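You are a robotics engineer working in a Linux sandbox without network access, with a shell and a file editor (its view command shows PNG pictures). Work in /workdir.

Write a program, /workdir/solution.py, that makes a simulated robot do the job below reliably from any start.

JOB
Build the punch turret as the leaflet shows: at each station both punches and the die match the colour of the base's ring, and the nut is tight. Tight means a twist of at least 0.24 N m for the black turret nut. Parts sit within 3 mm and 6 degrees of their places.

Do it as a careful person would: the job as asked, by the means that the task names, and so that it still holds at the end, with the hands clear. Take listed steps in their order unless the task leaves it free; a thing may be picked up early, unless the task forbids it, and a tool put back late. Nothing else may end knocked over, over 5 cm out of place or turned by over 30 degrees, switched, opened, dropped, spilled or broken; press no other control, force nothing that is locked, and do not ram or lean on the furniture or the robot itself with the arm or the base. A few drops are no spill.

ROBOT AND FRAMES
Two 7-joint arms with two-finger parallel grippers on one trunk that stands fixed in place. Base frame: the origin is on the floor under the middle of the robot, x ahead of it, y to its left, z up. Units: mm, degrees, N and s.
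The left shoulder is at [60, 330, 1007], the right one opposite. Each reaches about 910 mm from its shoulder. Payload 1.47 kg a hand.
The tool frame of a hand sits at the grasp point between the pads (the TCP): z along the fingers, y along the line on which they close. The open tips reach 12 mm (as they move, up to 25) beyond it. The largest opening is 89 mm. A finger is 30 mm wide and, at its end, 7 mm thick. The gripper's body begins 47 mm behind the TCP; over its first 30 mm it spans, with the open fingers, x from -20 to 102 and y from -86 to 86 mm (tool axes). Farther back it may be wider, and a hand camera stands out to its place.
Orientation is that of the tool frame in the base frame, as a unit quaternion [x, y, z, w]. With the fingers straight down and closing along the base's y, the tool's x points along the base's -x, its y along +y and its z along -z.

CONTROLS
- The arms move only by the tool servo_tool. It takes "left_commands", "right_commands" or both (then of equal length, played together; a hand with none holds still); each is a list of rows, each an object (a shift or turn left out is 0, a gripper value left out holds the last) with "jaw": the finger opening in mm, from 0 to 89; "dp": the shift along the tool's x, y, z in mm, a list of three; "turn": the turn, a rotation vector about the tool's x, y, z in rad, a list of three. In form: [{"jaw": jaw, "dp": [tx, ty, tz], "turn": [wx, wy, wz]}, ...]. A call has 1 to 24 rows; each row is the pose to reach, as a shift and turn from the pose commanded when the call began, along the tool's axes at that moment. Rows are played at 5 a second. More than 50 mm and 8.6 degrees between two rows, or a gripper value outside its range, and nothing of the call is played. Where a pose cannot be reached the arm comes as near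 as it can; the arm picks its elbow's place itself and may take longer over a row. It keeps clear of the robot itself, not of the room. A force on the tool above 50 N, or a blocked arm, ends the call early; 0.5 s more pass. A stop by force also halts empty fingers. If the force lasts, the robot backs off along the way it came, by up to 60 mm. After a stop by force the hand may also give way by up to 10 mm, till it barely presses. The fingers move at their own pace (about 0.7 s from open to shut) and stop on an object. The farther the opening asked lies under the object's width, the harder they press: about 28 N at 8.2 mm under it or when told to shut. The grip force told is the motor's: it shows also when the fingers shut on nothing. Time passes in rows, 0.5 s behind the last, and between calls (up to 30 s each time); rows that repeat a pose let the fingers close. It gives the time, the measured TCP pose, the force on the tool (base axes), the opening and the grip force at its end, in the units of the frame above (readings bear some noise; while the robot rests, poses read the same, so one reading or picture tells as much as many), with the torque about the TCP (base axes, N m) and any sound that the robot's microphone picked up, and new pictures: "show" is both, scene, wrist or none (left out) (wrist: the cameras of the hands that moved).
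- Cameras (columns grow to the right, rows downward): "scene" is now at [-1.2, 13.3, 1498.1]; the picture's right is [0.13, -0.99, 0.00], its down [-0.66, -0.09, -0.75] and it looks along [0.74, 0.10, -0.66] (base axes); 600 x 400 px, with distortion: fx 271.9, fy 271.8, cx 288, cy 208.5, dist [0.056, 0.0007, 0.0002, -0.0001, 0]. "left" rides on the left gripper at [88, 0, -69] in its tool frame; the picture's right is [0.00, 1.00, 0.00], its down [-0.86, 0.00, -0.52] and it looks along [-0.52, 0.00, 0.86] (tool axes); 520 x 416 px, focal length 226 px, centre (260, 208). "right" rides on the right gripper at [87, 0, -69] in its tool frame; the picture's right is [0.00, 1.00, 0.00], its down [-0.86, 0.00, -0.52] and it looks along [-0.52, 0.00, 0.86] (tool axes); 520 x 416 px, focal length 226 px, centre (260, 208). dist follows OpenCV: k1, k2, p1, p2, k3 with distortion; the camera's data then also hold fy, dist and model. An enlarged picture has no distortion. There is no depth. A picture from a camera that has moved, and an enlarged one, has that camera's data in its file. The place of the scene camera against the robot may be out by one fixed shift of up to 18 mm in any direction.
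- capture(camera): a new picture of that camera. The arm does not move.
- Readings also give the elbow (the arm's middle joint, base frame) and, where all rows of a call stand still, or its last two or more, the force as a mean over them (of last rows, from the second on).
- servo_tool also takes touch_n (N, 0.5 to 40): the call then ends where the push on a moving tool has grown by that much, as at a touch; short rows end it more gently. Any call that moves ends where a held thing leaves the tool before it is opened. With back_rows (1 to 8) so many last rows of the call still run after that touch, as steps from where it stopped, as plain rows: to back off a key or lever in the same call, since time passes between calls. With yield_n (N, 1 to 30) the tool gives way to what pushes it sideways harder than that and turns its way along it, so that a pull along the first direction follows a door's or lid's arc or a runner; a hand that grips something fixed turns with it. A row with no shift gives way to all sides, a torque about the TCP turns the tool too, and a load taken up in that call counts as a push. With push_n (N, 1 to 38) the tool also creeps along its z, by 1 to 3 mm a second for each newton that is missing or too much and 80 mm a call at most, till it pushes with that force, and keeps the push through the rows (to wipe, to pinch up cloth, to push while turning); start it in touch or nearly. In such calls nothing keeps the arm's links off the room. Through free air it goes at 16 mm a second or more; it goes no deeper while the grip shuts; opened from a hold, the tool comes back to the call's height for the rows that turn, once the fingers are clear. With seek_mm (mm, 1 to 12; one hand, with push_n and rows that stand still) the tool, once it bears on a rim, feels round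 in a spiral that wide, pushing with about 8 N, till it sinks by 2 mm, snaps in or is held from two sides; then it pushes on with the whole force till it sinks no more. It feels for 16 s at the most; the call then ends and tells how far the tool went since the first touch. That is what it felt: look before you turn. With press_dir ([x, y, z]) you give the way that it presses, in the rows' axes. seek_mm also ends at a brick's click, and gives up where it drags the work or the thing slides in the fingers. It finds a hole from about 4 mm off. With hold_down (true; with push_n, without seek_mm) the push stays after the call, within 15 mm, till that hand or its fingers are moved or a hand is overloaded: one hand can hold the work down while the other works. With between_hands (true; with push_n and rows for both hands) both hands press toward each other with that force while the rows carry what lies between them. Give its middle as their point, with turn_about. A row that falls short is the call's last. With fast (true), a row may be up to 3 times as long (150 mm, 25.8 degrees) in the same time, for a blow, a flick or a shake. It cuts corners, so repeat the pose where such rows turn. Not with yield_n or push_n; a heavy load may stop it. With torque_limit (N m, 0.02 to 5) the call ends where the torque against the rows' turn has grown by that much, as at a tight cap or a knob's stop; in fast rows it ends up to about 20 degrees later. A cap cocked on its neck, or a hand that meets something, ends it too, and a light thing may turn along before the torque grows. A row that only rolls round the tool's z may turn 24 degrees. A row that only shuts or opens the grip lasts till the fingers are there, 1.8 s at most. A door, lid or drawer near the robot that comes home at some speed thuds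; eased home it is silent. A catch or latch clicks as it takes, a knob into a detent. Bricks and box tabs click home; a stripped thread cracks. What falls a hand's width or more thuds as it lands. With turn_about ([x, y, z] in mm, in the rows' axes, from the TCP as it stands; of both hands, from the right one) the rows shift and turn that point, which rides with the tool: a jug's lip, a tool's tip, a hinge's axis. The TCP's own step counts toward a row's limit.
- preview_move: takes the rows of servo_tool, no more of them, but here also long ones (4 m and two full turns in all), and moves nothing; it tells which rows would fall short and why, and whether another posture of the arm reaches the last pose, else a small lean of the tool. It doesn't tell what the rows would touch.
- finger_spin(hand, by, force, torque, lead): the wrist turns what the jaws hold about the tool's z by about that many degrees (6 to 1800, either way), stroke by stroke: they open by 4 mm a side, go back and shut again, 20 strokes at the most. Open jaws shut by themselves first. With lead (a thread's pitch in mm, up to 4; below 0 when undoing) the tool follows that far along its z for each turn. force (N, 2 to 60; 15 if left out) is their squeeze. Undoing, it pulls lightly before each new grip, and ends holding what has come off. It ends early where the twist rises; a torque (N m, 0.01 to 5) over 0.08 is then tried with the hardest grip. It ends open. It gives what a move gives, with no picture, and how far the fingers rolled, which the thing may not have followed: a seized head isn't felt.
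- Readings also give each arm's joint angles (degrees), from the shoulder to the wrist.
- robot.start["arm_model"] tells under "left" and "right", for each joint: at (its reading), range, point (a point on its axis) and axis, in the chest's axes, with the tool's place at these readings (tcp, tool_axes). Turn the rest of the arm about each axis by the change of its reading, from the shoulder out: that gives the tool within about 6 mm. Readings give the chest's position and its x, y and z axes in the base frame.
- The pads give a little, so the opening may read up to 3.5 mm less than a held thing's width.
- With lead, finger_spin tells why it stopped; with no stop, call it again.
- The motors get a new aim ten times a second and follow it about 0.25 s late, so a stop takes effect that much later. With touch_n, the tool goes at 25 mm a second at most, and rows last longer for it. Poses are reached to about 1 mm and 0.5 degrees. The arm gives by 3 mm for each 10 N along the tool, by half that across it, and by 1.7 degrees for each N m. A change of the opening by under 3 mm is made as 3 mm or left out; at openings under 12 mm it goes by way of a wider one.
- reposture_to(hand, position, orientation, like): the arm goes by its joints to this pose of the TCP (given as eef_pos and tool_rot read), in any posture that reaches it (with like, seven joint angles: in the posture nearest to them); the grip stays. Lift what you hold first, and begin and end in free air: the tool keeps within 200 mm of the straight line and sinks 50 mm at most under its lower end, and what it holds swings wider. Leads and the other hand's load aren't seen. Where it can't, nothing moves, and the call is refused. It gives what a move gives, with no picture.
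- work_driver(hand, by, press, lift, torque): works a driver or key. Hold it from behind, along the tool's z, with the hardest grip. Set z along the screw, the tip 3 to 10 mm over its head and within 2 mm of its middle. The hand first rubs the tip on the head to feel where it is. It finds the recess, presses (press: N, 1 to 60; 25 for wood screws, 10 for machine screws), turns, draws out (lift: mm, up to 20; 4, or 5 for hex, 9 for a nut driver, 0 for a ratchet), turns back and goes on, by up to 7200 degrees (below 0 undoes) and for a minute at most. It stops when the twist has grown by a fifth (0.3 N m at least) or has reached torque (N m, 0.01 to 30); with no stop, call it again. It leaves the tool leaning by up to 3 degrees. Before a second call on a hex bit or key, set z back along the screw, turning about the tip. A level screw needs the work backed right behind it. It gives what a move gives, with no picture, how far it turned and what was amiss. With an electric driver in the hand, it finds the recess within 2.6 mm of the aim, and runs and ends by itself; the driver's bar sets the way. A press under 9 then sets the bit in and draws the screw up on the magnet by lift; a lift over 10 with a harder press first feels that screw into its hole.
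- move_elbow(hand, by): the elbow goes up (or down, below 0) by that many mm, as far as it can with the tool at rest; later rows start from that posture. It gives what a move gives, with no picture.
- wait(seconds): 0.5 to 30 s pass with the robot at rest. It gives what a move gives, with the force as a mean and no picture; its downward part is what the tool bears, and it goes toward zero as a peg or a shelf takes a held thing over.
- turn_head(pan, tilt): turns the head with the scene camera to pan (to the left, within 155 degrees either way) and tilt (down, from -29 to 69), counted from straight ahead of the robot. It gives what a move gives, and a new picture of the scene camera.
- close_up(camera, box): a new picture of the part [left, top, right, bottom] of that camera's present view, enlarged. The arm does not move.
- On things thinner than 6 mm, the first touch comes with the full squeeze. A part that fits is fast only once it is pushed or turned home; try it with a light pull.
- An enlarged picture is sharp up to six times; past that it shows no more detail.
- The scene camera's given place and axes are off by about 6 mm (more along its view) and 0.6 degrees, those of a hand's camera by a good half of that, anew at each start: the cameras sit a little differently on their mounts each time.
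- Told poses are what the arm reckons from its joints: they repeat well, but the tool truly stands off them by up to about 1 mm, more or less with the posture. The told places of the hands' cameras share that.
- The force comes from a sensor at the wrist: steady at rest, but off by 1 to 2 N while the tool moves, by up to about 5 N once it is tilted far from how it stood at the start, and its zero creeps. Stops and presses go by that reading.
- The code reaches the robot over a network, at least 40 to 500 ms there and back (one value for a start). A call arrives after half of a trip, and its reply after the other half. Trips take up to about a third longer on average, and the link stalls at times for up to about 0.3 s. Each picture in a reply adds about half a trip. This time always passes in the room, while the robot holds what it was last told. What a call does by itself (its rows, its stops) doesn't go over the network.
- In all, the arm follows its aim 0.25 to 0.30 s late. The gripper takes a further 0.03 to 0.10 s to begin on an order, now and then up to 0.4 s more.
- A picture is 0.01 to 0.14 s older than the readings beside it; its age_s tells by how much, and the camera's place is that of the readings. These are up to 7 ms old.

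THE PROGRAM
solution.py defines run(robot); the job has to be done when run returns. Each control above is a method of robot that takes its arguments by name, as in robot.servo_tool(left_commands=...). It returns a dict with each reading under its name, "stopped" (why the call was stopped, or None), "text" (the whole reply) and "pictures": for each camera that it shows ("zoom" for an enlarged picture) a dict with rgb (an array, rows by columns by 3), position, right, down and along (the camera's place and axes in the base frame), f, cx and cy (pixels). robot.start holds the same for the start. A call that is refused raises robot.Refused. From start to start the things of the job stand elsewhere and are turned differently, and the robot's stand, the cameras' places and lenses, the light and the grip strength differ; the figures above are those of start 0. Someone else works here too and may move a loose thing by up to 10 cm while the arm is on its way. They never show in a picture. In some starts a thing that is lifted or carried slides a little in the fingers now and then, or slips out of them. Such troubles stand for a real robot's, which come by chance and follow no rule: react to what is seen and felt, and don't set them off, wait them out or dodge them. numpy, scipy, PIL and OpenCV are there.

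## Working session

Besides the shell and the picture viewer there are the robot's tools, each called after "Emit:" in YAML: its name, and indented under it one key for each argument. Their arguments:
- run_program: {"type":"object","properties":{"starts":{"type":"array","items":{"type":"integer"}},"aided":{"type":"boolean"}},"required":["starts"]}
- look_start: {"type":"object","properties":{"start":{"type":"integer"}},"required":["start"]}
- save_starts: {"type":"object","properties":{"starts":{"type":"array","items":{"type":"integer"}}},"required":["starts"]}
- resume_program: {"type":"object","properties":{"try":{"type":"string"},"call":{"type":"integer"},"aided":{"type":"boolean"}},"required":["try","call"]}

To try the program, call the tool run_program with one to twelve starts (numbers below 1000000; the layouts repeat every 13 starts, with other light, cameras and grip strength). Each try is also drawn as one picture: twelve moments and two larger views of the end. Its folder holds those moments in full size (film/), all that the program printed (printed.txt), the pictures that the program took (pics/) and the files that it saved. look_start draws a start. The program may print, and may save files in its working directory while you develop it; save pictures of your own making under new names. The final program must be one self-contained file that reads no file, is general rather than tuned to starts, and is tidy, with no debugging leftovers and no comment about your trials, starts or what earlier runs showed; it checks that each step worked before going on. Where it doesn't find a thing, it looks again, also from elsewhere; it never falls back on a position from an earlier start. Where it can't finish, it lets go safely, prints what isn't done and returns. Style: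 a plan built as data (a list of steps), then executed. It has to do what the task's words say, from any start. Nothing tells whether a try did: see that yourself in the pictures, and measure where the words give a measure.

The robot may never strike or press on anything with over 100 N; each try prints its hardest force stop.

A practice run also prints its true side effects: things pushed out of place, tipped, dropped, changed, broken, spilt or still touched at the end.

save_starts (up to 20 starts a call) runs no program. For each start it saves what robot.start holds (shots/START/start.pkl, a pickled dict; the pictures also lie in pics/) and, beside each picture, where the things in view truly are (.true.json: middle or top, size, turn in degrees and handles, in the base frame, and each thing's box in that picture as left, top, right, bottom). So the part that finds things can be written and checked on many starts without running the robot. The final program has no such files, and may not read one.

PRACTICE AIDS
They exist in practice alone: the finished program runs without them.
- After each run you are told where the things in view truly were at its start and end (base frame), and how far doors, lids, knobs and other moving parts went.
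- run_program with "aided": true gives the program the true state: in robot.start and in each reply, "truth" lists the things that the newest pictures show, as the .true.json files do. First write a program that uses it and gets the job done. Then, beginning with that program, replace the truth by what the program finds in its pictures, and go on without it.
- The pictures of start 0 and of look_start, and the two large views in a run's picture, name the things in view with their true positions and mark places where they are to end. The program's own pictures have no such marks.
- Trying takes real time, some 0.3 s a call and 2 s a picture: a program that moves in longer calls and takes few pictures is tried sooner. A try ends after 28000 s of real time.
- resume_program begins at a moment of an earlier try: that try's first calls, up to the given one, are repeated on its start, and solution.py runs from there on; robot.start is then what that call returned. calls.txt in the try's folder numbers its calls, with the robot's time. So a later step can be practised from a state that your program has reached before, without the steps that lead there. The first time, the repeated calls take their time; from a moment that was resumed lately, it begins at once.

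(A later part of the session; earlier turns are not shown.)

```bash
cd /workdir; cat src/00_head.py src/20_kin.py src/30_arm.py
```

```text
"""Builds the punch turret in the leaflet's order with a two-armed robot.

Units are mm, degrees and N.  A hand's attitude is given by its heading (the compass direction in which
the fingers point) and its tilt from straight down, with the hand camera on top.
"""
from collections import namedtuple
from functools import lru_cache, partial
from itertools import chain, groupby, islice, product

import cv2
import numpy as np
from scipy.optimize import least_squares
from scipy.spatial.distance import cdist
from scipy.spatial.transform import Rotation as Rot

UP = np.array([0.0, 0.0, 1.0])


class Setback(Exception):
    """A step went wrong in a way that a fresh look and another attempt may mend."""


def unit(v):
    return v / np.maximum(np.linalg.norm(v, axis=-1, keepdims=True), 1e-9)


def length(v):
    return float(np.linalg.norm(v))


def compass(angle):
    angle = np.radians(angle)
    return np.stack([np.cos(angle), np.sin(angle), 0.0 * angle], -1)


def bearing(v):
    return np.degrees(np.arctan2(v[1], v[0]))


def wrap(angle, period=360.0):
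    return (angle + period / 2) % period - period / 2


def turn(vector):
    """Rotation matrix of a rotation vector in degrees."""
    return Rot.from_rotvec(np.radians(vector)).as_matrix()


def turn_of(rot):
    return np.degrees(Rot.from_matrix(rot).as_rotvec())


def attitude(heading, tilt):
    ahead, c, s = compass(heading), np.cos(np.radians(tilt)), np.sin(np.radians(tilt))
    x, z = c * ahead + s * UP, s * ahead - c * UP
    return np.array([x, np.cross(z, x), z]).T


class Pose:
    """A rigid placement: position p and rotation matrix rot."""

    def __init__(self, p, rot=np.eye(3)):
        self.p, self.rot = np.array(p, float), rot

    def __call__(self, points):
        return np.asarray(points, float) @ self.rot.T + self.p

    def __mul__(self, other):
        return Pose(self(other.p), self.rot @ other.rot)

    def inverse(self):
        return Pose(-self.rot.T @ self.p, self.rot.T)

    def shifted(self, step):
        return Pose(self.p + step, self.rot)

    def spun(self, angle):
        return Pose(self.p, self.rot @ turn(UP * angle))

    @property
    def axis(self):
        return self.rot[:, 2]

    @property
    def yaw(self):
        return bearing(self.rot[:, 0])

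    @property
    def lean(self):
        return np.degrees(np.arccos(np.clip(self.rot[2, 2], -1, 1)))


ORIGIN = Pose([0, 0, 0])
class Kinematics:
    """Forward and closed-form inverse kinematics of one arm; joint 7 is the free parameter."""

    def __init__(self, start, side):
        model = start['arm_model'][side]
        chest = np.array(start['chest position'], float)
        self.at = np.radians(model['at'])
        self.low, self.high = np.radians(model['range']).T
        self.points = np.array(model['point']) + chest
        self.axes = unit(np.array(model['axis'], float))
        self.tcp = np.array(model['tcp']) + chest
        self.tool = Rot.from_matrix(np.array(model['tool_axes']).T).as_matrix()
        tcp, _, points, axes = self.forward(np.zeros(7))
        self.shoulder = points[0]
        self.sense = np.sign(axes[0, 2])
        self.upper = (points[3] - points[0])[[0, 2]]
        self.fore = (points[5] - points[3])[[0, 2]]
        self.hand = (tcp - points[5])[[0, 2]]

    def forward(self, q):
        rot, shift, points, axes = np.eye(3), np.zeros(3), [], []
        turns = Rot.from_rotvec(self.axes * (q - self.at)[:, None]).as_matrix()
        for point, axis, turn in zip(self.points, self.axes, turns):
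            points.append(rot @ point + shift)
            axes.append(rot @ axis)
            shift = shift + rot @ (point - turn @ point)
            rot = rot @ turn
        return rot @ self.tcp + shift, rot @ self.tool, np.array(points), np.array(axes)

    def displacement(self, q, errors):
        """How errors in the joints' readings (rad) put the hand off its told pose."""
        return Pose(*self.forward(q + errors)[:2]) * Pose(*self.forward(q)[:2]).inverse()

    def postures(self, p, rot):
        """All postures (rad) for a pose, with their elbows, wrists and spare reach."""
        roll = np.tile(np.radians(np.arange(-170, 171, 2.5)), 2)
        branch = np.repeat([1, -1], len(roll) // 2)
        z = rot[:, 2]
        x6 = -np.cos(roll)[:, None] * rot[:, 0] + np.sin(roll)[:, None] * rot[:, 1]
        y6 = np.cross(z, x6)
        wrist = p - self.hand[1] * z - self.hand[0] * x6
        span = np.linalg.norm(wrist - self.shoulder, axis=1)
        d = (wrist - self.shoulder) / span[:, None]
        a, b = np.hypot(*self.upper), np.hypot(*self.fore)
        bend = (span ** 2 - a * a - b * b) / (2 * a * b)
        q4 = np.arccos(np.clip(bend, -1, 1)) + np.arctan2(*self.upper) - np.arctan2(*self.fore)
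        c4, s4 = np.cos(q4), np.sin(q4)
        chord = np.arctan2(self.upper[0] + c4 * self.fore[0] + s4 * self.fore[1],
                           self.upper[1] - s4 * self.fore[0] + c4 * self.fore[1])
        cone = q4 - chord
        along = (y6 * d).sum(1)
        e1 = unit(y6 - along[:, None] * d)
        k = -along / (np.tan(cone) * np.sqrt(1 - along ** 2) + 1e-9)
        side = k[:, None] * e1 + (branch * np.sqrt(np.clip(1 - k * k, 0, 1)))[:, None] * np.cross(d, e1)
        z3 = np.cos(chord)[:, None] * d - np.sin(chord)[:, None] * side
        x3 = np.sin(chord)[:, None] * d + np.cos(chord)[:, None] * side
        y3 = np.cross(z3, x3)
        z4 = c4[:, None] * z3 + s4[:, None] * x3
        x4 = np.cross(y3, z4)
        q5 = np.arctan2(-(y6 * x4).sum(1), (y6 * y3).sum(1))
        q6 = np.arctan2(np.cross(y6, z4) @ z, z4 @ z)
        elbow = self.shoulder + self.upper[0] * x3 + self.upper[1] * z3
        found = []
        for s in (1, -1):
            q = np.stack([self.sense * np.arctan2(s * z3[:, 1], s * z3[:, 0]),
                          s * np.arccos(np.clip(z3[:, 2], -1, 1)),
                          self.sense * np.arctan2(s * y3[:, 2], -s * x3[:, 2]),
                          q4, self.sense * q5, q6, self.sense * roll], 1)
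            good = (abs(bend) < 1) & (abs(k) < 1) & ((q > self.low) & (q < self.high)).all(1)
            found.append((q[good], elbow[good], wrist[good], (a + b - span)[good]))
        return [np.concatenate(column) for column in zip(*found)]
def round_the_turret(first, last, berth, pitch):
    """Spots from one to another that pass the turret on the robot's side at some distance, and stay over the bench."""
    ends = np.array([(bearing(p) % 360, length(p[:2]), p[2]) for p in (first - BASE_PLACE.p, last - BASE_PLACE.p)])
    angle, radius, z = np.linspace(*ends, int(abs(ends[1, 0] - ends[0, 0]) / pitch) + 3)[1:-1].T
    spots = BASE_PLACE.p + compass(angle) * np.maximum(radius, berth)[:, None] + UP * z[:, None]
    spots[:, 0] = np.maximum(spots[:, 0], BASE_PLACE.p[0] - berth)
    return [first, *spots, last]


class Arm:
    """One arm with its hand camera: readings, straight moves and moves by the joints."""

    def __init__(self, robot, side):
        self.robot, self.side = robot, side
        self.kin = Kinematics(robot.start, side)
        self.mount, self.joint_errors = ORIGIN, np.zeros(7)
        self.load = self.grasp = self.load_width = self.taken_from = None
        self.note(robot.start)
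        self.aim = self.pose
        whole = View(robot.start['pictures'][side], self.mount)
        self.lens, self.optics = self.pose.inverse() * whole.camera, (whole.f, whole.centre, whole.size)

    def note(self, reply):
        """Takes over the readings of a reply, and notices when the load has gone."""
        def read(name):
            return np.array(reply[f'{self.side}_{name}'], float)
        self.joints = np.radians(read('joint angles'))
        self.told = Pose(read('eef_pos'), Rot.from_quat(read('tool_rot')).as_matrix())
        self.pose = self.kin.displacement(self.joints, self.joint_errors) * self.told
        self.force, self.width = read('contact_force'), float(read('gripper_width'))
        self.stopped = reply['stopped'] or ''
        if self.stopped:
            self.aim = self.pose
        if self.load:
            part = self.load
            part.pose = self.pose * self.grasp
            if self.width < self.load_width - 7 or 'left the tool' in self.stopped:
                self.load, part.lost = None, True
                raise Setback(f'the {part} slipped out of the {self.side} hand')

    def rest(self, seconds=0.5):
        self.note(self.robot.wait(seconds=seconds))

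    def servo(self, rows, **options):
        self.note(self.robot.servo_tool(**{self.side + '_commands': rows}, **options))

    def move(self, goal, step=30.0, **options):
        """Straight move of the commanded pose; tells whether it ran to its end."""
        while True:
            change = self.aim.inverse() * goal
            spin = turn_of(change.rot)
            count = max(1, int(np.ceil(max(length(change.p) / step, length(spin) / 6))))
            shares = np.arange(1, min(count, 24) + 1) / count
            self.aim = self.aim * Pose(change.p * shares[-1], turn(spin * shares[-1]))
            self.servo([{'dp': list(change.p * s), 'turn': list(np.radians(spin) * s)} for s in shares], **options)
            if self.stopped or count <= 24:
                return not self.stopped

    def shift(self, offset, **options):
        return self.move(self.aim.shifted(offset), **options)

    def set_jaw(self, jaw):
        if abs(jaw - self.width) > 2:
            self.servo([{'jaw': float(jaw)}])

    def settle(self, goal, point=PAD_MIDDLE, within=0.4):
        """Gently brings a point of the tool to where the goal has it; gives the distance that is left."""
        for _ in range(5):
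            miss, twist = goal(point) - self.pose(point), turn_of(goal.rot @ self.pose.rot.T)
            if length(miss * [1, 1, 0.5]) < within and length(twist) < 0.5:
                break
            gain = 1.0 if length(miss) > 2 else 0.6
            rot = turn(twist * gain * (length(twist) > 0.35)) @ self.aim.rot
            if not self.move(Pose(self.aim(point) + gain * miss - rot @ point, rot), touch_n=7):
                break
        return length(goal(point) - self.pose(point))

    def postures(self, tool, columns):
        """The usable postures for a pose and their costs: elbow high, joints and reach to spare."""
        q, elbow, wrist, spare = self.kin.postures(tool.p, tool.rot)
        if not len(q):
            return q, np.zeros(0)
        to_limit = np.minimum(q - self.kin.low, self.kin.high - q).min(1)
        room = link_gaps(tool, elbow, wrist, columns)
        cost = (np.clip(1260 - elbow[:, 2], 0, None) / 60 + 0.5 * abs(q[:, 2]) + 0.3 * abs(q[:, 4])
                + 8 * np.clip(0.35 - to_limit, 0, 1) + np.clip(35 - spare, 0, None) / 8
                + 4 * np.clip(0.25 - abs(q[:, 5]), 0, 1) + np.clip(45 - room, 0, None) / 8)
        usable = (room > 8) & (elbow[:, 2] > self.kin.shoulder[2] + 70)
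        return q[usable], cost[usable]

    def posture(self, tool, columns, near=None, pull=1.5):
        """The best posture for a pose and its cost, which may include the joints' way from another."""
        q, cost = self.postures(tool, columns)
        if not len(q):
            return None, np.inf
        if near is not None:
            cost = cost + pull * np.linalg.norm(q - near, axis=1)
        return q[np.argmin(cost)], cost.min()

    def body(self):
        """Points of the gripper and of what it carries."""
        points = hand_points(int(self.width) + 1)[::3]
        return np.vstack([points, self.grasp(self.load.hull())]) if self.load else points

    def first_usable(self, poses, columns):
        """The first of some poses that the arm reaches with room round the hand, else the last."""
        return next((pose for pose in poses if gaps(pose(self.body()), columns).min() > 10
                     and self.posture(pose, columns)[0] is not None), poses[-1])

    def rooms(self, q0, q1, columns):
        """The clearances of the points of hand and load, and of the forearm, on the way between two postures."""
        body = self.body()
        for q in np.linspace(q0, q1, int(abs(np.subtract(q1, q0)).max() / 0.04) + 2):
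            p, rot, joints, _ = self.kin.forward(q)
            tool = Pose(p, rot)
            yield np.append(gaps(tool(body), columns), link_gaps(tool, joints[3:4], joints[5:6], columns) + 10)

    def home(self):
        side = np.sign(self.kin.shoulder[1])
        return Pose(self.kin.shoulder + [360, 150 * side, 190], attitude(15 * side, 25))

    def follow(self, poses, last, columns):
        """The smoothest chain of postures through some poses that ends in a given one, or None."""
        chains, costs = self.joints[None, None], np.zeros(1)
        for q, cost in (*(self.postures(pose, columns) for pose in poses), (last[None], 0)):
            if not len(q):
                return None
            totals = costs[:, None] + 4 * ((chains[:, -1, None] - q) ** 2).sum(2)
            chains, costs = np.concatenate([chains[totals.argmin(0)], q[:, None]], 1), totals.min(0) + 0.3 * cost
        return list(chains[0]) if abs(np.diff(chains[0], axis=0)).max() < 1.6 else None

    def low_ways(self, goal, q, columns):
        """Ways that keep a load close to the bench: straight or round the turret, and rising only near the goal."""
        twist, body = turn_of(goal.rot @ self.pose.rot.T), self.body()
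        rises = {0, 25, 60, 120, max(0, round(goal.p[2] - self.pose.p[2]))}
        ways = product(rises, (0, 50, 110), (0, 100, 130), (1, 3))
        for rise, back, berth, fineness in sorted(ways, key=lambda way: np.dot(way, (2, 1, 0.7, 40))):
            first, high = self.pose.shifted(UP * rise), goal.shifted(rear_of(goal) * back)
            last = high.p + UP * min(0, first.p[2] - high.p[2])
            if berth:
                spots = round_the_turret(first.p, last, berth, 45 / fineness)
            else:
                count = max(length(last - first.p) / 130, length(twist) / 40)
                spots = np.linspace(first.p, last, int(count * fineness) + 2)
            poses = [Pose(spot, turn(twist * share) @ first.rot)
                     for spot, share in zip(spots, np.linspace(0, 1, len(spots)))]
            if back and high.p[2] > last[2] + 10:
                poses.append(high)
            poses = [pose for pose in poses if min(length(pose.p - end.p) for end in (self.pose, goal)) > 10]
            if all(pose.p[0] > BENCH_EDGE + 30 and gaps(pose(body), columns).min() > 8 for pose in poses):
                yield self.follow(poses, q, columns)

    def high_ways(self, goal, q, columns):
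        """Ways by postures above and behind the two ends and high over the bench, the shortest first."""
        def exits(tool, near):
            back = unit((self.kin.shoulder - tool.p) * [1, 1, 0])
            above = [self.posture(tool.shifted(rise * UP + retreat * back), columns, near, 6)[0]
                     for rise, retreat in ((50, 20), (110, 0), (110, 60), (170, 100))]
            above = [[via] for via in above if via is not None]
            aloft = [self.posture(Pose(self.kin.shoulder * [1, y, 1] + [400, 0, z], rot), columns, near, 6)[0]
                     for y, z, rot in product((0.5, 1.2), (230, 350), (tool.rot, attitude(0, 30)))]
            return [[]] + above + [first + [via] for first in [[]] + above[1:2] for via in aloft if via is not None]
        yield [self.joints, q]
        ways = [[self.joints, *a, *b[::-1], q] for a, b in product(exits(self.pose, self.joints), exits(goal, q))]
        yield from sorted(ways, key=lambda way: sum(length(b - a) + 1 for a, b in zip(way, way[1:])))

    def travel(self, goal, columns, near=None):
        """Goes by the joints to a pose in free air, on a way that clears all known things."""
        q, _ = self.posture(goal, columns, near)
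        if q is None:
            raise Setback(f'the {self.side} arm cannot reach {goal.p.round()}')
        at_ends = np.minimum(*(next(self.rooms(end, end, columns)) for end in (self.joints, q))) - 3

        @lru_cache(maxsize=None)
        def is_clear(q0, q1, margin):
            return all((room >= np.minimum(margin, at_ends)).all() for room in self.rooms(q0, q1, columns))
        choices = [(self.low_ways, 10)] * bool(self.load)
        for ways, margin in choices + [(self.high_ways, margin) for margin in (25, 10, at_ends.min())]:
            for way in filter(None, ways(goal, q, columns)):
                if all(is_clear(tuple(a), tuple(b), margin) for a, b in zip(way, way[1:])):
                    for via in way[1:]:
                        self.swing(via)
                    return
        raise Setback(f'no clear way for the {self.side} arm to {goal.p.round()}')

    def swing(self, q, splits=5):
        """Moves the joints evenly to a posture, in halves where the way bulges or is refused."""
        path = np.array([self.kin.forward(k)[0] for k in np.linspace(self.joints, q, 9)])
        bulge = np.linalg.norm(np.linspace(path[0], path[-1], 9) - path, axis=1).max()
        p, rot, _, _ = self.kin.forward(q)
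        try:
            if bulge < 40:
                reply = self.robot.reposture_to(hand=self.side, position=list(p), like=list(np.degrees(q)),
                                                orientation=list(Rot.from_matrix(rot).as_quat()))
                self.aim = self.kin.displacement(q, self.joint_errors) * Pose(p, rot)
                self.note(reply)
                if self.stopped:
                    raise Setback(f'the {self.side} arm was stopped: {self.stopped}')
                return
        except self.robot.Refused:
            pass
        if not splits:
            raise Setback(f'the {self.side} arm refuses to go to {p.round()}')
        self.swing((self.joints + q) / 2, splits - 1)
        self.swing(q, splits - 1)

    def viewpoint(self, point, heading, tilt, distance):
        """The tool pose from which the camera sees a point just above the fingers."""
        rot = attitude(heading, tilt)
        return Pose(point - rot @ self.lens([0, -0.15 * distance, distance]), rot)

    def look(self, parts, margin):
        """A view of the hand camera, enlarged to show some parts with a margin round them."""
        camera, (f, middle, size) = self.pose * self.lens * self.mount, self.optics
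        seen = camera.inverse()(np.vstack([parts[0].middle, *(part.edges(camera.p)[:, :3] for part in parts)]))
        depths = np.maximum(seen[:, 2:], 50)
        low, high = (np.clip(middle + f * (seen[:, :2] + side) / depths, 0, size) for side in (-margin, margin))
        half = np.clip(((high.max(0) - low.min(0)) / size).max(), 1 / 6, 1) * size / 2
        centre = np.clip((high.max(0) + low.min(0)) / 2, half, size - half)
        box = [int(round(v)) for v in (*(centre - half), *(centre + half))]
        picture = self.robot.close_up(camera=self.side, box=box)['pictures']['zoom']
        view = View(picture, self.mount, max(1, FINEST_PIXEL * picture['f'] / depths.mean()), self.told, self.width)
        view.told = self.pose * self.told.inverse() * view.told
        return view
```

```bash
cd /workdir; cat src/60_plan.py src/90_run.py
```

```text
HOVER = 10.0

Pick = namedtuple('Pick', 'cost arm hold tool width jaw posture')
Place = namedtuple('Place', 'cost spin posture')
Shove = namedtuple('Shove', 'cost arm tool stroke posture')


def cheapest(options):
    return min((option for option in options if option and np.isfinite(option.cost)),
               key=lambda option: option.cost, default=None)


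def holds_on(part, lean):
    """The tool poses in a part's frame that suit it at some lean, each with a cost and the width between the pads."""
    how = HANDLING[part.kind]
    holds = [(3 * rank, hold_of(grip), grip.width) for rank, grip in enumerate(how.grips) if lean < 45]
    for (rank, grip), shallower, mirrored in product(enumerate(how.side_grips), (0, 3.5), (False, True)):
        if lean > 10 and not (mirrored and grip.tilt == 90):
            hold = hold_of(grip._replace(ahead=grip.ahead + shallower))
            holds.append((1 + rank + shallower, part.reversed(ORIGIN) * hold if mirrored else hold, grip.width))
    return sorted(holds, key=lambda hold: hold[0])


class Planner:
    """Chooses the arm, the grip and the directions from which a part is taken and set down."""

    def __init__(self, bench, arms):
        self.bench, self.arms = bench, arms

    @staticmethod
    def stance(arm, tool, jaw, rise, columns, least=0.5):
        """The cost and the posture of working at a tool pose, with some room to the sides and to rise from it."""
        outward = tool.axis @ unit((tool.p - arm.kin.shoulder) * [1, 1, 0])
        points = tool(hand_points(int(jaw)))
        if tool.axis[2] > -0.2 or outward < -0.55:
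            return np.inf, None
        out, over = offsets(points[points[:, 2] < points[:, 2].min() + 25], columns)
        if out[over < 0.5].min(initial=np.inf) < least:
            return np.inf, None
        q, cost = arm.posture(tool, columns)
        if q is None:
            return np.inf, None
        room = gaps(points, higher_than(columns, points[:, 2].min() - 0.5)).min()
        if room < 0.5:
            return np.inf, None
        cost = max(cost, arm.posture(tool.shifted(UP * rise), columns, q)[1]) + 1 - outward
        return cost + 0.1 * max(0, 25 - room) + 0.7 * max(0, 12 - room) + 2 * max(0, 4 - room), q

    def picks(self, part, pose, least=0.5):
        """The ways to take a part at a pose, in lists of those that lead to the same choice of placings."""
        columns, rise = self.bench.columns(part), max(self.bench.lift_needed(part, pose) + 15, 55)
        spins = range(0, 360, 90 if part.kind == 'base' else 10)
        for (penalty, hold, width), arm in product(holds_on(part, pose.lean), self.arms):
            picks, jaw = [], width + (9 if part.at(pose).lies else 16)
            for spun in (ORIGIN.spun(spin) * hold for spin in spins):
                cost, q = self.stance(arm, pose * spun, jaw, rise, columns, least)
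                if np.isfinite(cost):
                    picks.append(Pick(cost + penalty, arm, spun, pose * spun, width, jaw, q))
            yield from [[pick] for pick in picks] if part.kind in PLATES else filter(None, [picks])

    def shortfall(self, part, tool, width, margin=2):
        """How far over a tool pose the hand has to let go of a part, so as to touch nothing."""
        return max(0, rise_to_clear(tool(hand_points(int(width) + 8)), self.bench.columns(part), margin) + 1)

    def place(self, arm, part, hold, width, target, fall, spins=None):
        """The best way to set a held part down at a target, into which it may fall by some height."""
        columns, entry = self.bench.columns(part), self.bench.lift_needed(part, target) + HOVER
        options = []
        for spin in spins or range(0, 360, 90 if part.kind in PLATES else 5):
            tool = target.spun(spin) * hold
            if tool.axis[2] > -0.2 or not len(arm.kin.postures(tool.p, tool.rot)[0]):
                continue
            for drop in {self.shortfall(part, tool, width, margin) for margin in (2, 7)} if fall else [0]:
                if drop <= fall:
                    cost, q = self.stance(arm, tool.shifted(UP * drop), width + 8, entry - drop, columns)
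                    options.append(Place(cost + drop / 4, spin, q))
        return cheapest(options)

    def transfer(self, part, picks, target, fall, spins=None):
        """The best of some picks from which a part can be set down at a target, or None."""
        best = None
        for alike in sorted(picks, key=lambda alike: cheapest(alike).cost):
            first = cheapest(alike)
            if best and best.cost < first.cost + 2:
                break
            place = self.place(first.arm, part, first.hold, first.width, target, fall, spins)
            for pick in alike if place else ():
                swing = (target.spun(place.spin) * first.hold).rot @ pick.tool.rot.T
                best = cheapest([best, pick._replace(cost=pick.cost + place.cost + length(turn_of(swing)) / 50)])
        return best

    def rests(self, part):
        """Poses on free bench in front of the robot in which a part can be left, upright ones first."""
        columns, hull = self.bench.columns(part), part.hull()
        spots = sorted(grid((460, 760), (-420, 380), 50), key=lambda spot: length(spot - [540, 60, 0]))
        upright, *others = part.resting((0,))
        lying = [pose for pose in others if part.at(pose).lies and abs(pose.axis[0]) > 0.7][::2]
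        for poses in ([upright] * (part.kind != 'upper punch'), lying):
            for spot, pose in product([self.bench.level(spot, part) for spot in spots], poses):
                points = pose.shifted(spot)(hull)
                around = spot + compass(np.arange(0, 360, 45)) * (np.ptp(points[:, :2], axis=0).max() / 2 + 10)
                if (gaps(points, higher_than(columns, spot[2] + 1)).min() > 18
                        and gaps(around - 0.5 * UP, columns).max() < 0):
                    yield pose.shifted(spot)

    def relay(self, part, picks, seat):
        """A pick and a place to rest from which a part can be taken afresh for its seat, or None."""
        for lies, rests in groupby(self.rests(part), lambda rest: part.at(rest).lies):
            usable = [alike for alike in picks if lies or alike[0].hold.axis[2] < -0.2]
            for rest in islice(rests, 40 if usable else 0):
                pick = self.transfer(part, usable, rest, 6)
                if pick and self.transfer(part, islice(self.picks(part, rest), 4), seat, HANDLING[part.kind].fall):
                    return pick, rest
        return None

    def push(self, part, stroke):
        """The best way to push a part along a stroke with the shut fingers, or None."""
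        columns, own, way = self.bench.columns(part), np.array(part.columns()), unit(stroke)
        across, options = np.cross(UP, way), []
        hull = part.pose(part.hull())
        breadth = np.ptp(hull @ across)
        for heading, tilt, aside in product(range(0, 360, 90), (0, 20, 40), (0, -0.25, 0.25, -0.45, 0.45)):
            rot = attitude(bearing(way) + heading, tilt)
            hand = hand_points(0) @ rot.T
            lowest = hand[:, 2].min()
            tool = Pose(part.middle + across * aside * (breadth + 5) - rot[:, 2] * [24, 24, 0] - UP * (lowest + 8), rot)
            tips = tool.p + hand[hand[:, 2] < lowest + 50]
            back = way * next(d for d in range(8, 300, 2) if gaps(tips - way * d, own).min() > 3.5)
            travel = stroke + way * cdist(tips - back, hull).min()
            path = np.linspace(-back, travel - back, int(length(travel) / 12) + 2)
            swept = np.vstack(tips + path[:, None])
            rise = max(0, rise_to_clear(swept, columns, 2) + 2)
            if gaps(swept + UP * rise, own).min() < -5:
                for arm in self.arms:
                    stances = [self.stance(arm, tool.shifted(step + UP * rise), 0, 60, columns)
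                               for step in (path[0], path.mean(0), path[-1])]
                    cost = max(cost for cost, _ in stances) + rise / 2 + 8 * abs(aside) + length(back) / 10
                    options.append(Shove(cost, arm, tool.shifted(UP * rise - back), travel, stances[0][1]))
        return cheapest(options)

    def shove(self, part):
        """The shortest push that brings a part to where a hand can take it, else the one that frees it most."""
        hull, floor, doubtful = part.pose(part.hull()), self.bench.level(part.middle, part)[2], []
        walls = higher_than(self.bench.columns(part), hull[:, 2].min() + 3)
        turns = range(0, 360, 30) if part.height < 50 else (90, 270, 0, 180, 7, 187, -7, 173, 15, 195, -15, 165)
        for distance, way in product((20, 45, 80, 120, 170, 230), compass(bearing(part.pose.axis) + np.array(turns))):
            rooms = [gaps(hull + way * step, walls).min() for step in range(0, distance + 1, 5)]
            end = self.bench.level(part.middle + way * distance, part)
            rolls_to_edge = way[0] < -0.5 and abs(way @ part.pose.axis) < 0.9 and end[0] < BENCH_EDGE + 150
            if min(rooms) < min(rooms[0], 2) - 2.5 or end[0] < BENCH_EDGE + 40 or rolls_to_edge:
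                continue
            shove = self.push(part, way * distance)
            if shove and any(self.picks(part, part.pose.shifted(way * distance + UP * min(0, end[2] - floor)), 4)):
                return shove
            doubtful.append(shove and shove._replace(cost=shove.cost / 10 - rooms[-1]))
        return cheapest(doubtful)
Step = namedtuple('Step', 'title action arguments', defaults=[()])
STATION_NAMES = ('far left', 'near left', 'near right', 'far right')
ATTEMPTS = 8


def at_stations(kind, order):
    return [Step(f'fit the {kind} at the {STATION_NAMES[station]}', Job.fit, (kind, station)) for station in order]


PLAN = [
    Step('calibrate the right hand camera', Job.calibrate, ('right',)),
    Step('calibrate the left hand camera', Job.calibrate, ('left',)),
    Step('find the parts', Job.survey),
    Step('bring the base within reach', Job.place_base),
    Step('read the colours of the rings', Job.read_rings),
    *at_stations('lower punch', (3, 1, 2, 0)),
    Step('fit the die table', Job.fit, ('die table',)),
    *at_stations('die', (3, 1, 2, 0)),
    Step('fit the spacer', Job.fit, ('spacer',)),
    Step('fit the guide', Job.fit, ('guide',)),
    Step('put the nut on', Job.fit, ('nut',)),
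    Step('tighten the nut', Job.tighten),
    *at_stations('upper punch', (0, 3, 1, 2)),
    Step('withdraw the hands', Job.withdraw),
]


def attempt(job, action, *arguments):
    """Carries an action out; tells whether it worked."""
    try:
        action(job, *arguments)
        return True
    except (Setback, job.robot.Refused) as setback:
        print(f'Setback: {setback}')
        return False


def carry_out(job, step):
    for _ in range(ATTEMPTS):
        if attempt(job, step.action, *step.arguments):
            return True
        attempt(job, Job.recover)
    return False


def run(robot):
    job = Job(robot)
    for number, step in enumerate(PLAN):
        if not carry_out(job, step):
            attempt(job, Job.let_go)
            print('Not done:', '; '.join(step.title for step in PLAN[number:]))
            return
    print('The turret is built.')
```

```bash
cd /workdir; cat src/70_job.py
```

```text
NUT_PITCH, NUT_TORQUE = 1.5, 0.35


class Job:
    """The actions of the plan.  Each checks its result and raises a Setback where it must be repeated."""

    def __init__(self, robot):
        self.robot, self.bench = robot, Bench()
        self.arms = [Arm(robot, side) for side in ('left', 'right')]
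        self.lookout, self.planner = Lookout(robot, self.bench, self.arms), Planner(self.bench, self.arms)
        self.colours = self.current = None

    def calibrate(self, side):
        self.lookout.calibrate(next(arm for arm in self.arms if arm.side == side))

    def survey(self):
        self.lookout.survey()

    def read_rings(self):
        self.find_turret()
        self.colours = self.lookout.ring_colours()

    def withdraw(self):
        self.lookout.park()

    def find_turret(self):
        """Looks for the turret if it has been moved."""
        plate = self.bench.turret()[0]
        if plate.lost:
            before = plate.pose
            self.lookout.search(plate)
            plate.pose = Pose([*plate.pose.p[:2], before.p[2]]).spun(plate.pose.yaw)
            self.bench.carry_along([plate], before)

    def place_base(self):
        """Slides the base by its post to where both hands reach all stations."""
        base = self.bench.base
        self.find_turret()
        for _ in range(5):
            step, twist = (BASE_PLACE.p - base.pose.p) * [1, 1, 0], wrap(BASE_PLACE.yaw - base.pose.yaw, 90)
            if length(step) < 15 and abs(twist) < 5:
                base.pose = Pose(base.pose.p).spun(BASE_PLACE.yaw - twist)
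                return
            for share in (1, 0.5):
                goal = base.pose.shifted(step * share).spun(twist * share)
                pick = self.planner.transfer(base, self.planner.picks(base, base.pose), goal, 0, [0])
                if pick:
                    break
            else:
                raise Setback('no hand can get at the post')
            arm = self.grip(base, pick)
            height, unloaded = arm.aim.p[2], arm.force[2]
            for _ in range(6):
                missing = 11 - (unloaded - arm.force[2])
                if abs(missing) > 1.5:
                    arm.shift(UP * missing / 4)
            arm.move(Pose([*goal.p[:2], base.pose.p[2]]).spun(goal.yaw) * base.pose.inverse() * arm.aim, step=4)
            arm.shift(UP * (height - arm.aim.p[2]))
            self.release(arm)
            base.pose = Pose([*base.pose.p[:2], BENCH_HEIGHT]).spun(base.pose.yaw)
            self.lookout.sight(arm, base, 20, ON_LEVEL)
        raise Setback('the base does not stay in its place')

    def grip(self, part, pick):
        """Closes a hand on a part, looking at it on the way and again just before; gives the arm."""
        arm, planned = pick.arm, part.pose
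        slack = STANDING if part.pose.lean < 5 else TUMBLED
        self.lookout.park(but=arm)
        arm.set_jaw(pick.jaw)
        columns, rear = self.bench.columns(), rear_of(pick.tool) * (pick.tool.rot[2, 0] > 0)
        above = [pick.tool.shifted(UP * 55 + rear * back) for back in (35, 15, 0)]
        arm.travel(arm.first_usable(above, columns), columns, pick.posture)
        arm.rest()
        self.lookout.sight(arm, part, 20, slack)
        if length(part.pose.p - planned.p) > 8:
            raise Setback(f'the {part} has shifted')
        part.fumbles += 1
        arm.move((part.pose * pick.hold).shifted(UP * 25))
        if part.lies:
            arm.rest()
            self.lookout.sight(arm, part, 12, slack)
            arm.settle((part.pose * pick.hold).shifted(UP * 22), within=0.8)
        arm.move(arm.aim.shifted(UP * ((part.pose * pick.hold).p[2] - arm.pose.p[2])), touch_n=6)
        if not part.lies:
            self.lookout.sight(arm, part, 12, slack)
        if arm.settle(part.pose * pick.hold, within=0.8) > 3:
            raise Setback(f'something is in the way of the hand at the {part}')
        arm.set_jaw(0)
        if abs(arm.width - pick.width) > 4:
            part.lost = True
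            raise Setback(f'the hand did not close on the {part}')
        grasp = arm.pose.inverse() * part.pose
        centred = grasp.shifted([0, -grasp(UP * pick.hold(PAD_MIDDLE)[2])[1], 0])
        arm.load, arm.grasp, arm.load_width, arm.taken_from = part, centred, arm.width, part.pose
        part.fumbles = 0
        return arm

    def lift(self, arm):
        """Lifts the load straight out of whatever it is in or on, and checks that it has come along."""
        part = arm.load
        for _ in range(3):
            if not arm.shift(UP * (self.bench.lift_needed(part, part.pose) + 18), step=12):
                raise Setback(f'the {part} is stuck')
            arm.rest()
            self.lookout.sight_load(arm, arm.look([part], 15))
            if not self.bench.lift_needed(part, part.pose.shifted(UP * -10)):
                return

    def lower(self, arm, height):
        """Lowers the load until its foot is at a height or bears on something; gives how far it stays over it."""
        for _ in range(2):
            if arm.shift(UP * (height - arm.load.pose.p[2]), step=4, touch_n=6) or arm.load.pose.p[2] < height + 4.5:
                break
        return arm.load.pose.p[2] - height

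    def release(self, arm):
        """Opens the hand and draws it back."""
        arm.load = None
        arm.set_jaw(arm.width + 8)
        rear = rear_of(arm.pose) * (arm.pose.rot[2, 0] > 0)
        arm.shift(UP * 12 + rear * 12)
        arm.shift(UP * 35 + rear * 35)
        arm.rest()

    def set_aside(self, arm, rest=None):
        """Sets the load down on free bench, or else where it was taken from."""
        part, hold = arm.load, arm.grasp.inverse()
        for pose in chain([rest] if rest else [], self.planner.rests(part), [arm.taken_from]):
            place = self.planner.place(arm, part, hold, arm.width, pose, 6)
            if place:
                above = pose.spun(place.spin).shifted(UP * (self.bench.lift_needed(part, pose) + 30))
                arm.travel(above * hold, self.bench.columns(part), place.posture)
                self.lower(arm, pose.p[2] - 4)
                self.release(arm)
                part.lost = True
                return
        raise Setback(f'there is no room to set the {part} down')

    def shove(self, part):
        """Pushes a part that no hand can grip into the open."""
        shove = self.planner.shove(part)
        if not shove:
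            part.lost, part.fumbles, part.misses = True, 0, part.misses + 1
            raise Setback(f'no hand can get at the {part}')
        arm = shove.arm
        self.lookout.park(but=arm)
        arm.set_jaw(0)
        arm.travel(shove.tool.shifted(UP * 60), self.bench.columns(), shove.posture)
        arm.move(shove.tool.shifted(UP * 30))
        arm.settle(shove.tool.shifted(UP * 25), within=0.8)
        part.lost, part.fumbles = True, 0
        if not arm.shift(UP * -25, step=4, touch_n=5):
            arm.shift(UP * 2)
        start = arm.pose.p
        arm.shift(shove.stroke, step=4, touch_n=10)
        part.pose = part.pose.shifted(arm.pose.p - start)
        arm.shift(UP * 60 - unit(shove.stroke) * 5, step=12)

    def fetch(self, part, seat):
        """Picks a part up for its seat, first moving it to a better place or attitude if need be; gives the arm."""
        for _ in range(4):
            if part.lost:
                self.lookout.search(part)
            picks = list(self.planner.picks(part, part.pose, 0.5 + 2.5 * part.fumbles))
            pick = self.planner.transfer(part, picks, seat, HANDLING[part.kind].fall)
            pick, rest = (pick, None) if pick else self.planner.relay(part, picks, seat) or (None, None)
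            if not pick:
                self.shove(part)
                continue
            arm = self.grip(part, pick)
            self.lift(arm)
            if not rest:
                return arm
            self.set_aside(arm, rest)
        raise Setback(f'the {part} does not come to rest where it can be taken')

    def insert(self, arm, seat):
        """Brings the load over its seat and lowers it home; seat() gives the seat as it is known by then."""
        bench, part = self.bench, arm.load
        fall = HANDLING[part.kind].fall
        place = self.planner.place(arm, part, arm.grasp.inverse(), arm.width, seat(), fall)
        if not place:
            self.set_aside(arm)
            raise Setback(f'the {part} cannot be fitted as it was held')
        entry = bench.lift_needed(part, seat())

        def tool(height):
            return seat().spun(place.spin).shifted(UP * height) * arm.grasp.inverse()

        def take_aim():
            arm.rest()
            view = arm.look([bench.turret()[0], part], 12)
            return self.lookout.sight_load(arm, view), self.lookout.sight_turret(view)

        hover, columns = tool(entry + HOVER + 8), bench.columns(part)
        rear = rear_of(hover)
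        if part.kind in PLATES:
            stages = [tool(up).shifted(rear * back) for up, back in product((15, 75), (175, 200))]
        else:
            overreach = max(0, (bench.base.pose.p - seat().p) @ rear) * (rear + UP / 2)
            stages = [hover.shifted(overreach + rear * back + UP * up) for back, up in ((55, 10), (20, 20))]
        arm.travel(arm.first_usable([*stages, hover], columns), columns, place.posture)
        if not take_aim()[1]:
            bench.turret()[0].lost = True
            raise Setback('the turret is not where it was')
        if part.kind in PLATES:
            arm.travel(tool(entry + HOVER + 5), bench.columns(part), place.posture)
        else:
            arm.move(tool(part.pose.p[2] - seat().p[2]))
        for again in range(3):
            arm.move(tool(entry + HOVER))
            for _ in range(3):
                if not take_aim()[0]:
                    self.set_aside(arm)
                    raise Setback(f'the {part} cannot be made out in the hand')
                miss = length((tool(0)(arm.grasp.p) - part.pose.p)[:2])
                arm.settle(tool(entry + 5), arm.grasp.p)
                if miss < 1.5:
                    break
            drop = self.planner.shortfall(part, tool(0), arm.width) if fall else 0
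            if drop > fall:
                self.set_aside(arm)
                raise Setback(f'the {part} has slid too far in the hand')
            if self.seat_load(arm, seat().p[2], drop, entry, again):
                return
            self.lift(arm)
        raise Setback(f'the {part} does not go into its seat')

    def seat_load(self, arm, height, drop, entry, again):
        """Lowers the load to some drop over its seat, feeling for the hole if need be; tells whether it is in."""
        part, spare = arm.load, 0 if drop else 3
        enough = height + max(min(drop + 2.5, entry - 3), 4)
        self.lower(arm, height + drop - spare)
        if part.pose.p[2] > enough:
            arm.servo(3 * [{}], push_n=10, seek_mm=4, press_dir=list(-arm.pose.rot[2]))
            arm.aim = arm.pose
        arm.rest()
        seen = self.lookout.sight_load(arm, arm.look([part], 12))
        return (seen or again) and part.pose.p[2] < enough + 1 and part.pose.lean < 10

    def square_load(self, arm, yaw):
        """Turns a plate that is held on the post until its stations line up with those below."""
        part = arm.load
        for _ in range(3):
            twist = wrap(yaw - part.pose.yaw, 90)
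            if abs(twist) < 0.4:
                return
            height = part.pose.p[2]
            arm.shift(UP * 4)
            arm.move(part.pose.spun(twist) * part.pose.inverse() * arm.aim)
            self.lower(arm, height - 2)
            self.lookout.sight_load(arm, arm.look([part], 12))

    def shows_seated(self, view, part, seat):
        """Whether a view shows a part where it belongs; it tells the part's distance less well than its direction."""
        self.lookout.sight_turret(view)
        home = part.at(seat().spun(wrap(part.pose.yaw - seat().yaw, 90)))
        part.pose = home.pose
        if self.bench.match([part], view, 10, STANDING):
            miss, twist = part.middle - home.middle, wrap(part.pose.yaw - seat().yaw, 90)
            aside = length(np.cross(miss, unit(part.middle - view.camera.p)))
            square = part.pose.lean < 5 and (part.kind not in PLATES or abs(twist) < 1.2)
            if aside < 2 and length(miss) < 7 and miss[2] < 3.5 and square:
                part.pose = seat().spun(twist)
                return True
        part.lost = True
        return False

    def is_seated(self, arm, part, seat):
        """Checks a part from above, and an upper punch also from the side, since it may stand on its die."""
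        return (self.shows_seated(arm.look([part.at(seat()), self.bench.turret()[0]], 10), part, seat)
                and (part.kind != 'upper punch' or self.shows_seated(self.lookout.side_view(), part, seat)))

    def fit(self, kind, station=None):
        """Puts a part of some kind in its place, at a station in the colour of its ring."""
        colour = None if station is None else self.colours[station]
        spares = [part for part in self.bench.parts if (part.kind, part.colour) == (kind, colour) and not part.fitted]
        part = min(spares, key=lambda spare: (spare.misses, spare is not self.current, spare.lost, spare.pose.p[1]))
        self.current = part
        seat = partial(self.bench.seat, kind, station)
        self.find_turret()
        arm = next((arm for arm in self.arms if arm.load), None)
        if not arm and part.lost:
            self.lookout.search(part)
        if not arm and length(part.pose.p - seat().p) < 4:
            viewer = self.lookout.go_and_see(part.pose(UP * part.height))
            part.fitted = bool(viewer) and self.is_seated(viewer, part, seat)
        if not part.fitted:
            arm = arm or self.fetch(part, seat())
            self.insert(arm, seat)
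            if kind in PLATES:
                self.square_load(arm, seat().yaw)
            self.release(arm)
            part.fitted = self.is_seated(arm, part, seat)
        if not part.fitted:
            raise Setback(f'the {part} does not sit right')

    def tighten(self):
        """Spins the nut down onto the guide until it takes the torque, with the pads clear of the guide's hub."""
        bench, nut, guide = self.bench, self.bench.plate('nut'), self.bench.plate('guide')
        self.find_turret()

        def tool(arm):
            return Pose(guide.pose(UP * (guide.height + 32)), attitude(bearing(guide.pose.p - arm.kin.shoulder), 0))
        arm = min(self.arms, key=lambda arm: arm.posture(tool(arm), bench.columns())[1])
        self.lookout.park(but=arm)
        arm.set_jaw(55)
        aside = rear_of(tool(arm)) * 55 + UP * 25
        arm.travel(tool(arm).shifted(aside), bench.columns())
        arm.rest()
        if not self.lookout.sight_turret(arm.look([guide], 12)):
            guide.lost = True
            raise Setback('the turret is not where it was')
        arm.move(tool(arm).shifted(UP * 25))
        for _ in range(5):
            arm.move(tool(arm), touch_n=6)
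            arm.settle(tool(arm))
            arm.note(self.robot.finger_spin(hand=arm.side, by=900, force=20, torque=NUT_TORQUE))
            arm.aim = arm.pose
            if arm.stopped:
                break
        tight = 'torque' in arm.stopped
        arm.set_jaw(55)
        nut.pose = down = guide.pose * Pose(UP * guide.height)
        seen = bench.match([nut], arm.look([nut], 10), 0, ON_AXIS)
        arm.shift(UP * 25)
        if not (tight and seen and length(nut.pose.p - down.p) < 3):
            nut.pose = bench.seat('nut', None)
            raise Setback('the nut is not down tight')

    def recover(self):
        """Brings the hands into free air after a setback."""
        for arm in self.arms:
            if length(arm.pose.p - arm.home().p) < 15:
                continue
            arm.rest()
            if arm.load is self.bench.base:
                self.release(arm)
            elif arm.load:
                self.lift(arm)
            else:
                arm.set_jaw(min(arm.width + 8, 89))
                arm.shift(UP * 45, touch_n=10)

    def let_go(self):
        """Sets down whatever is held, and clears the hands."""
        for arm in self.arms:
            if arm.load:
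                self.set_aside(arm)
        self.withdraw()
```

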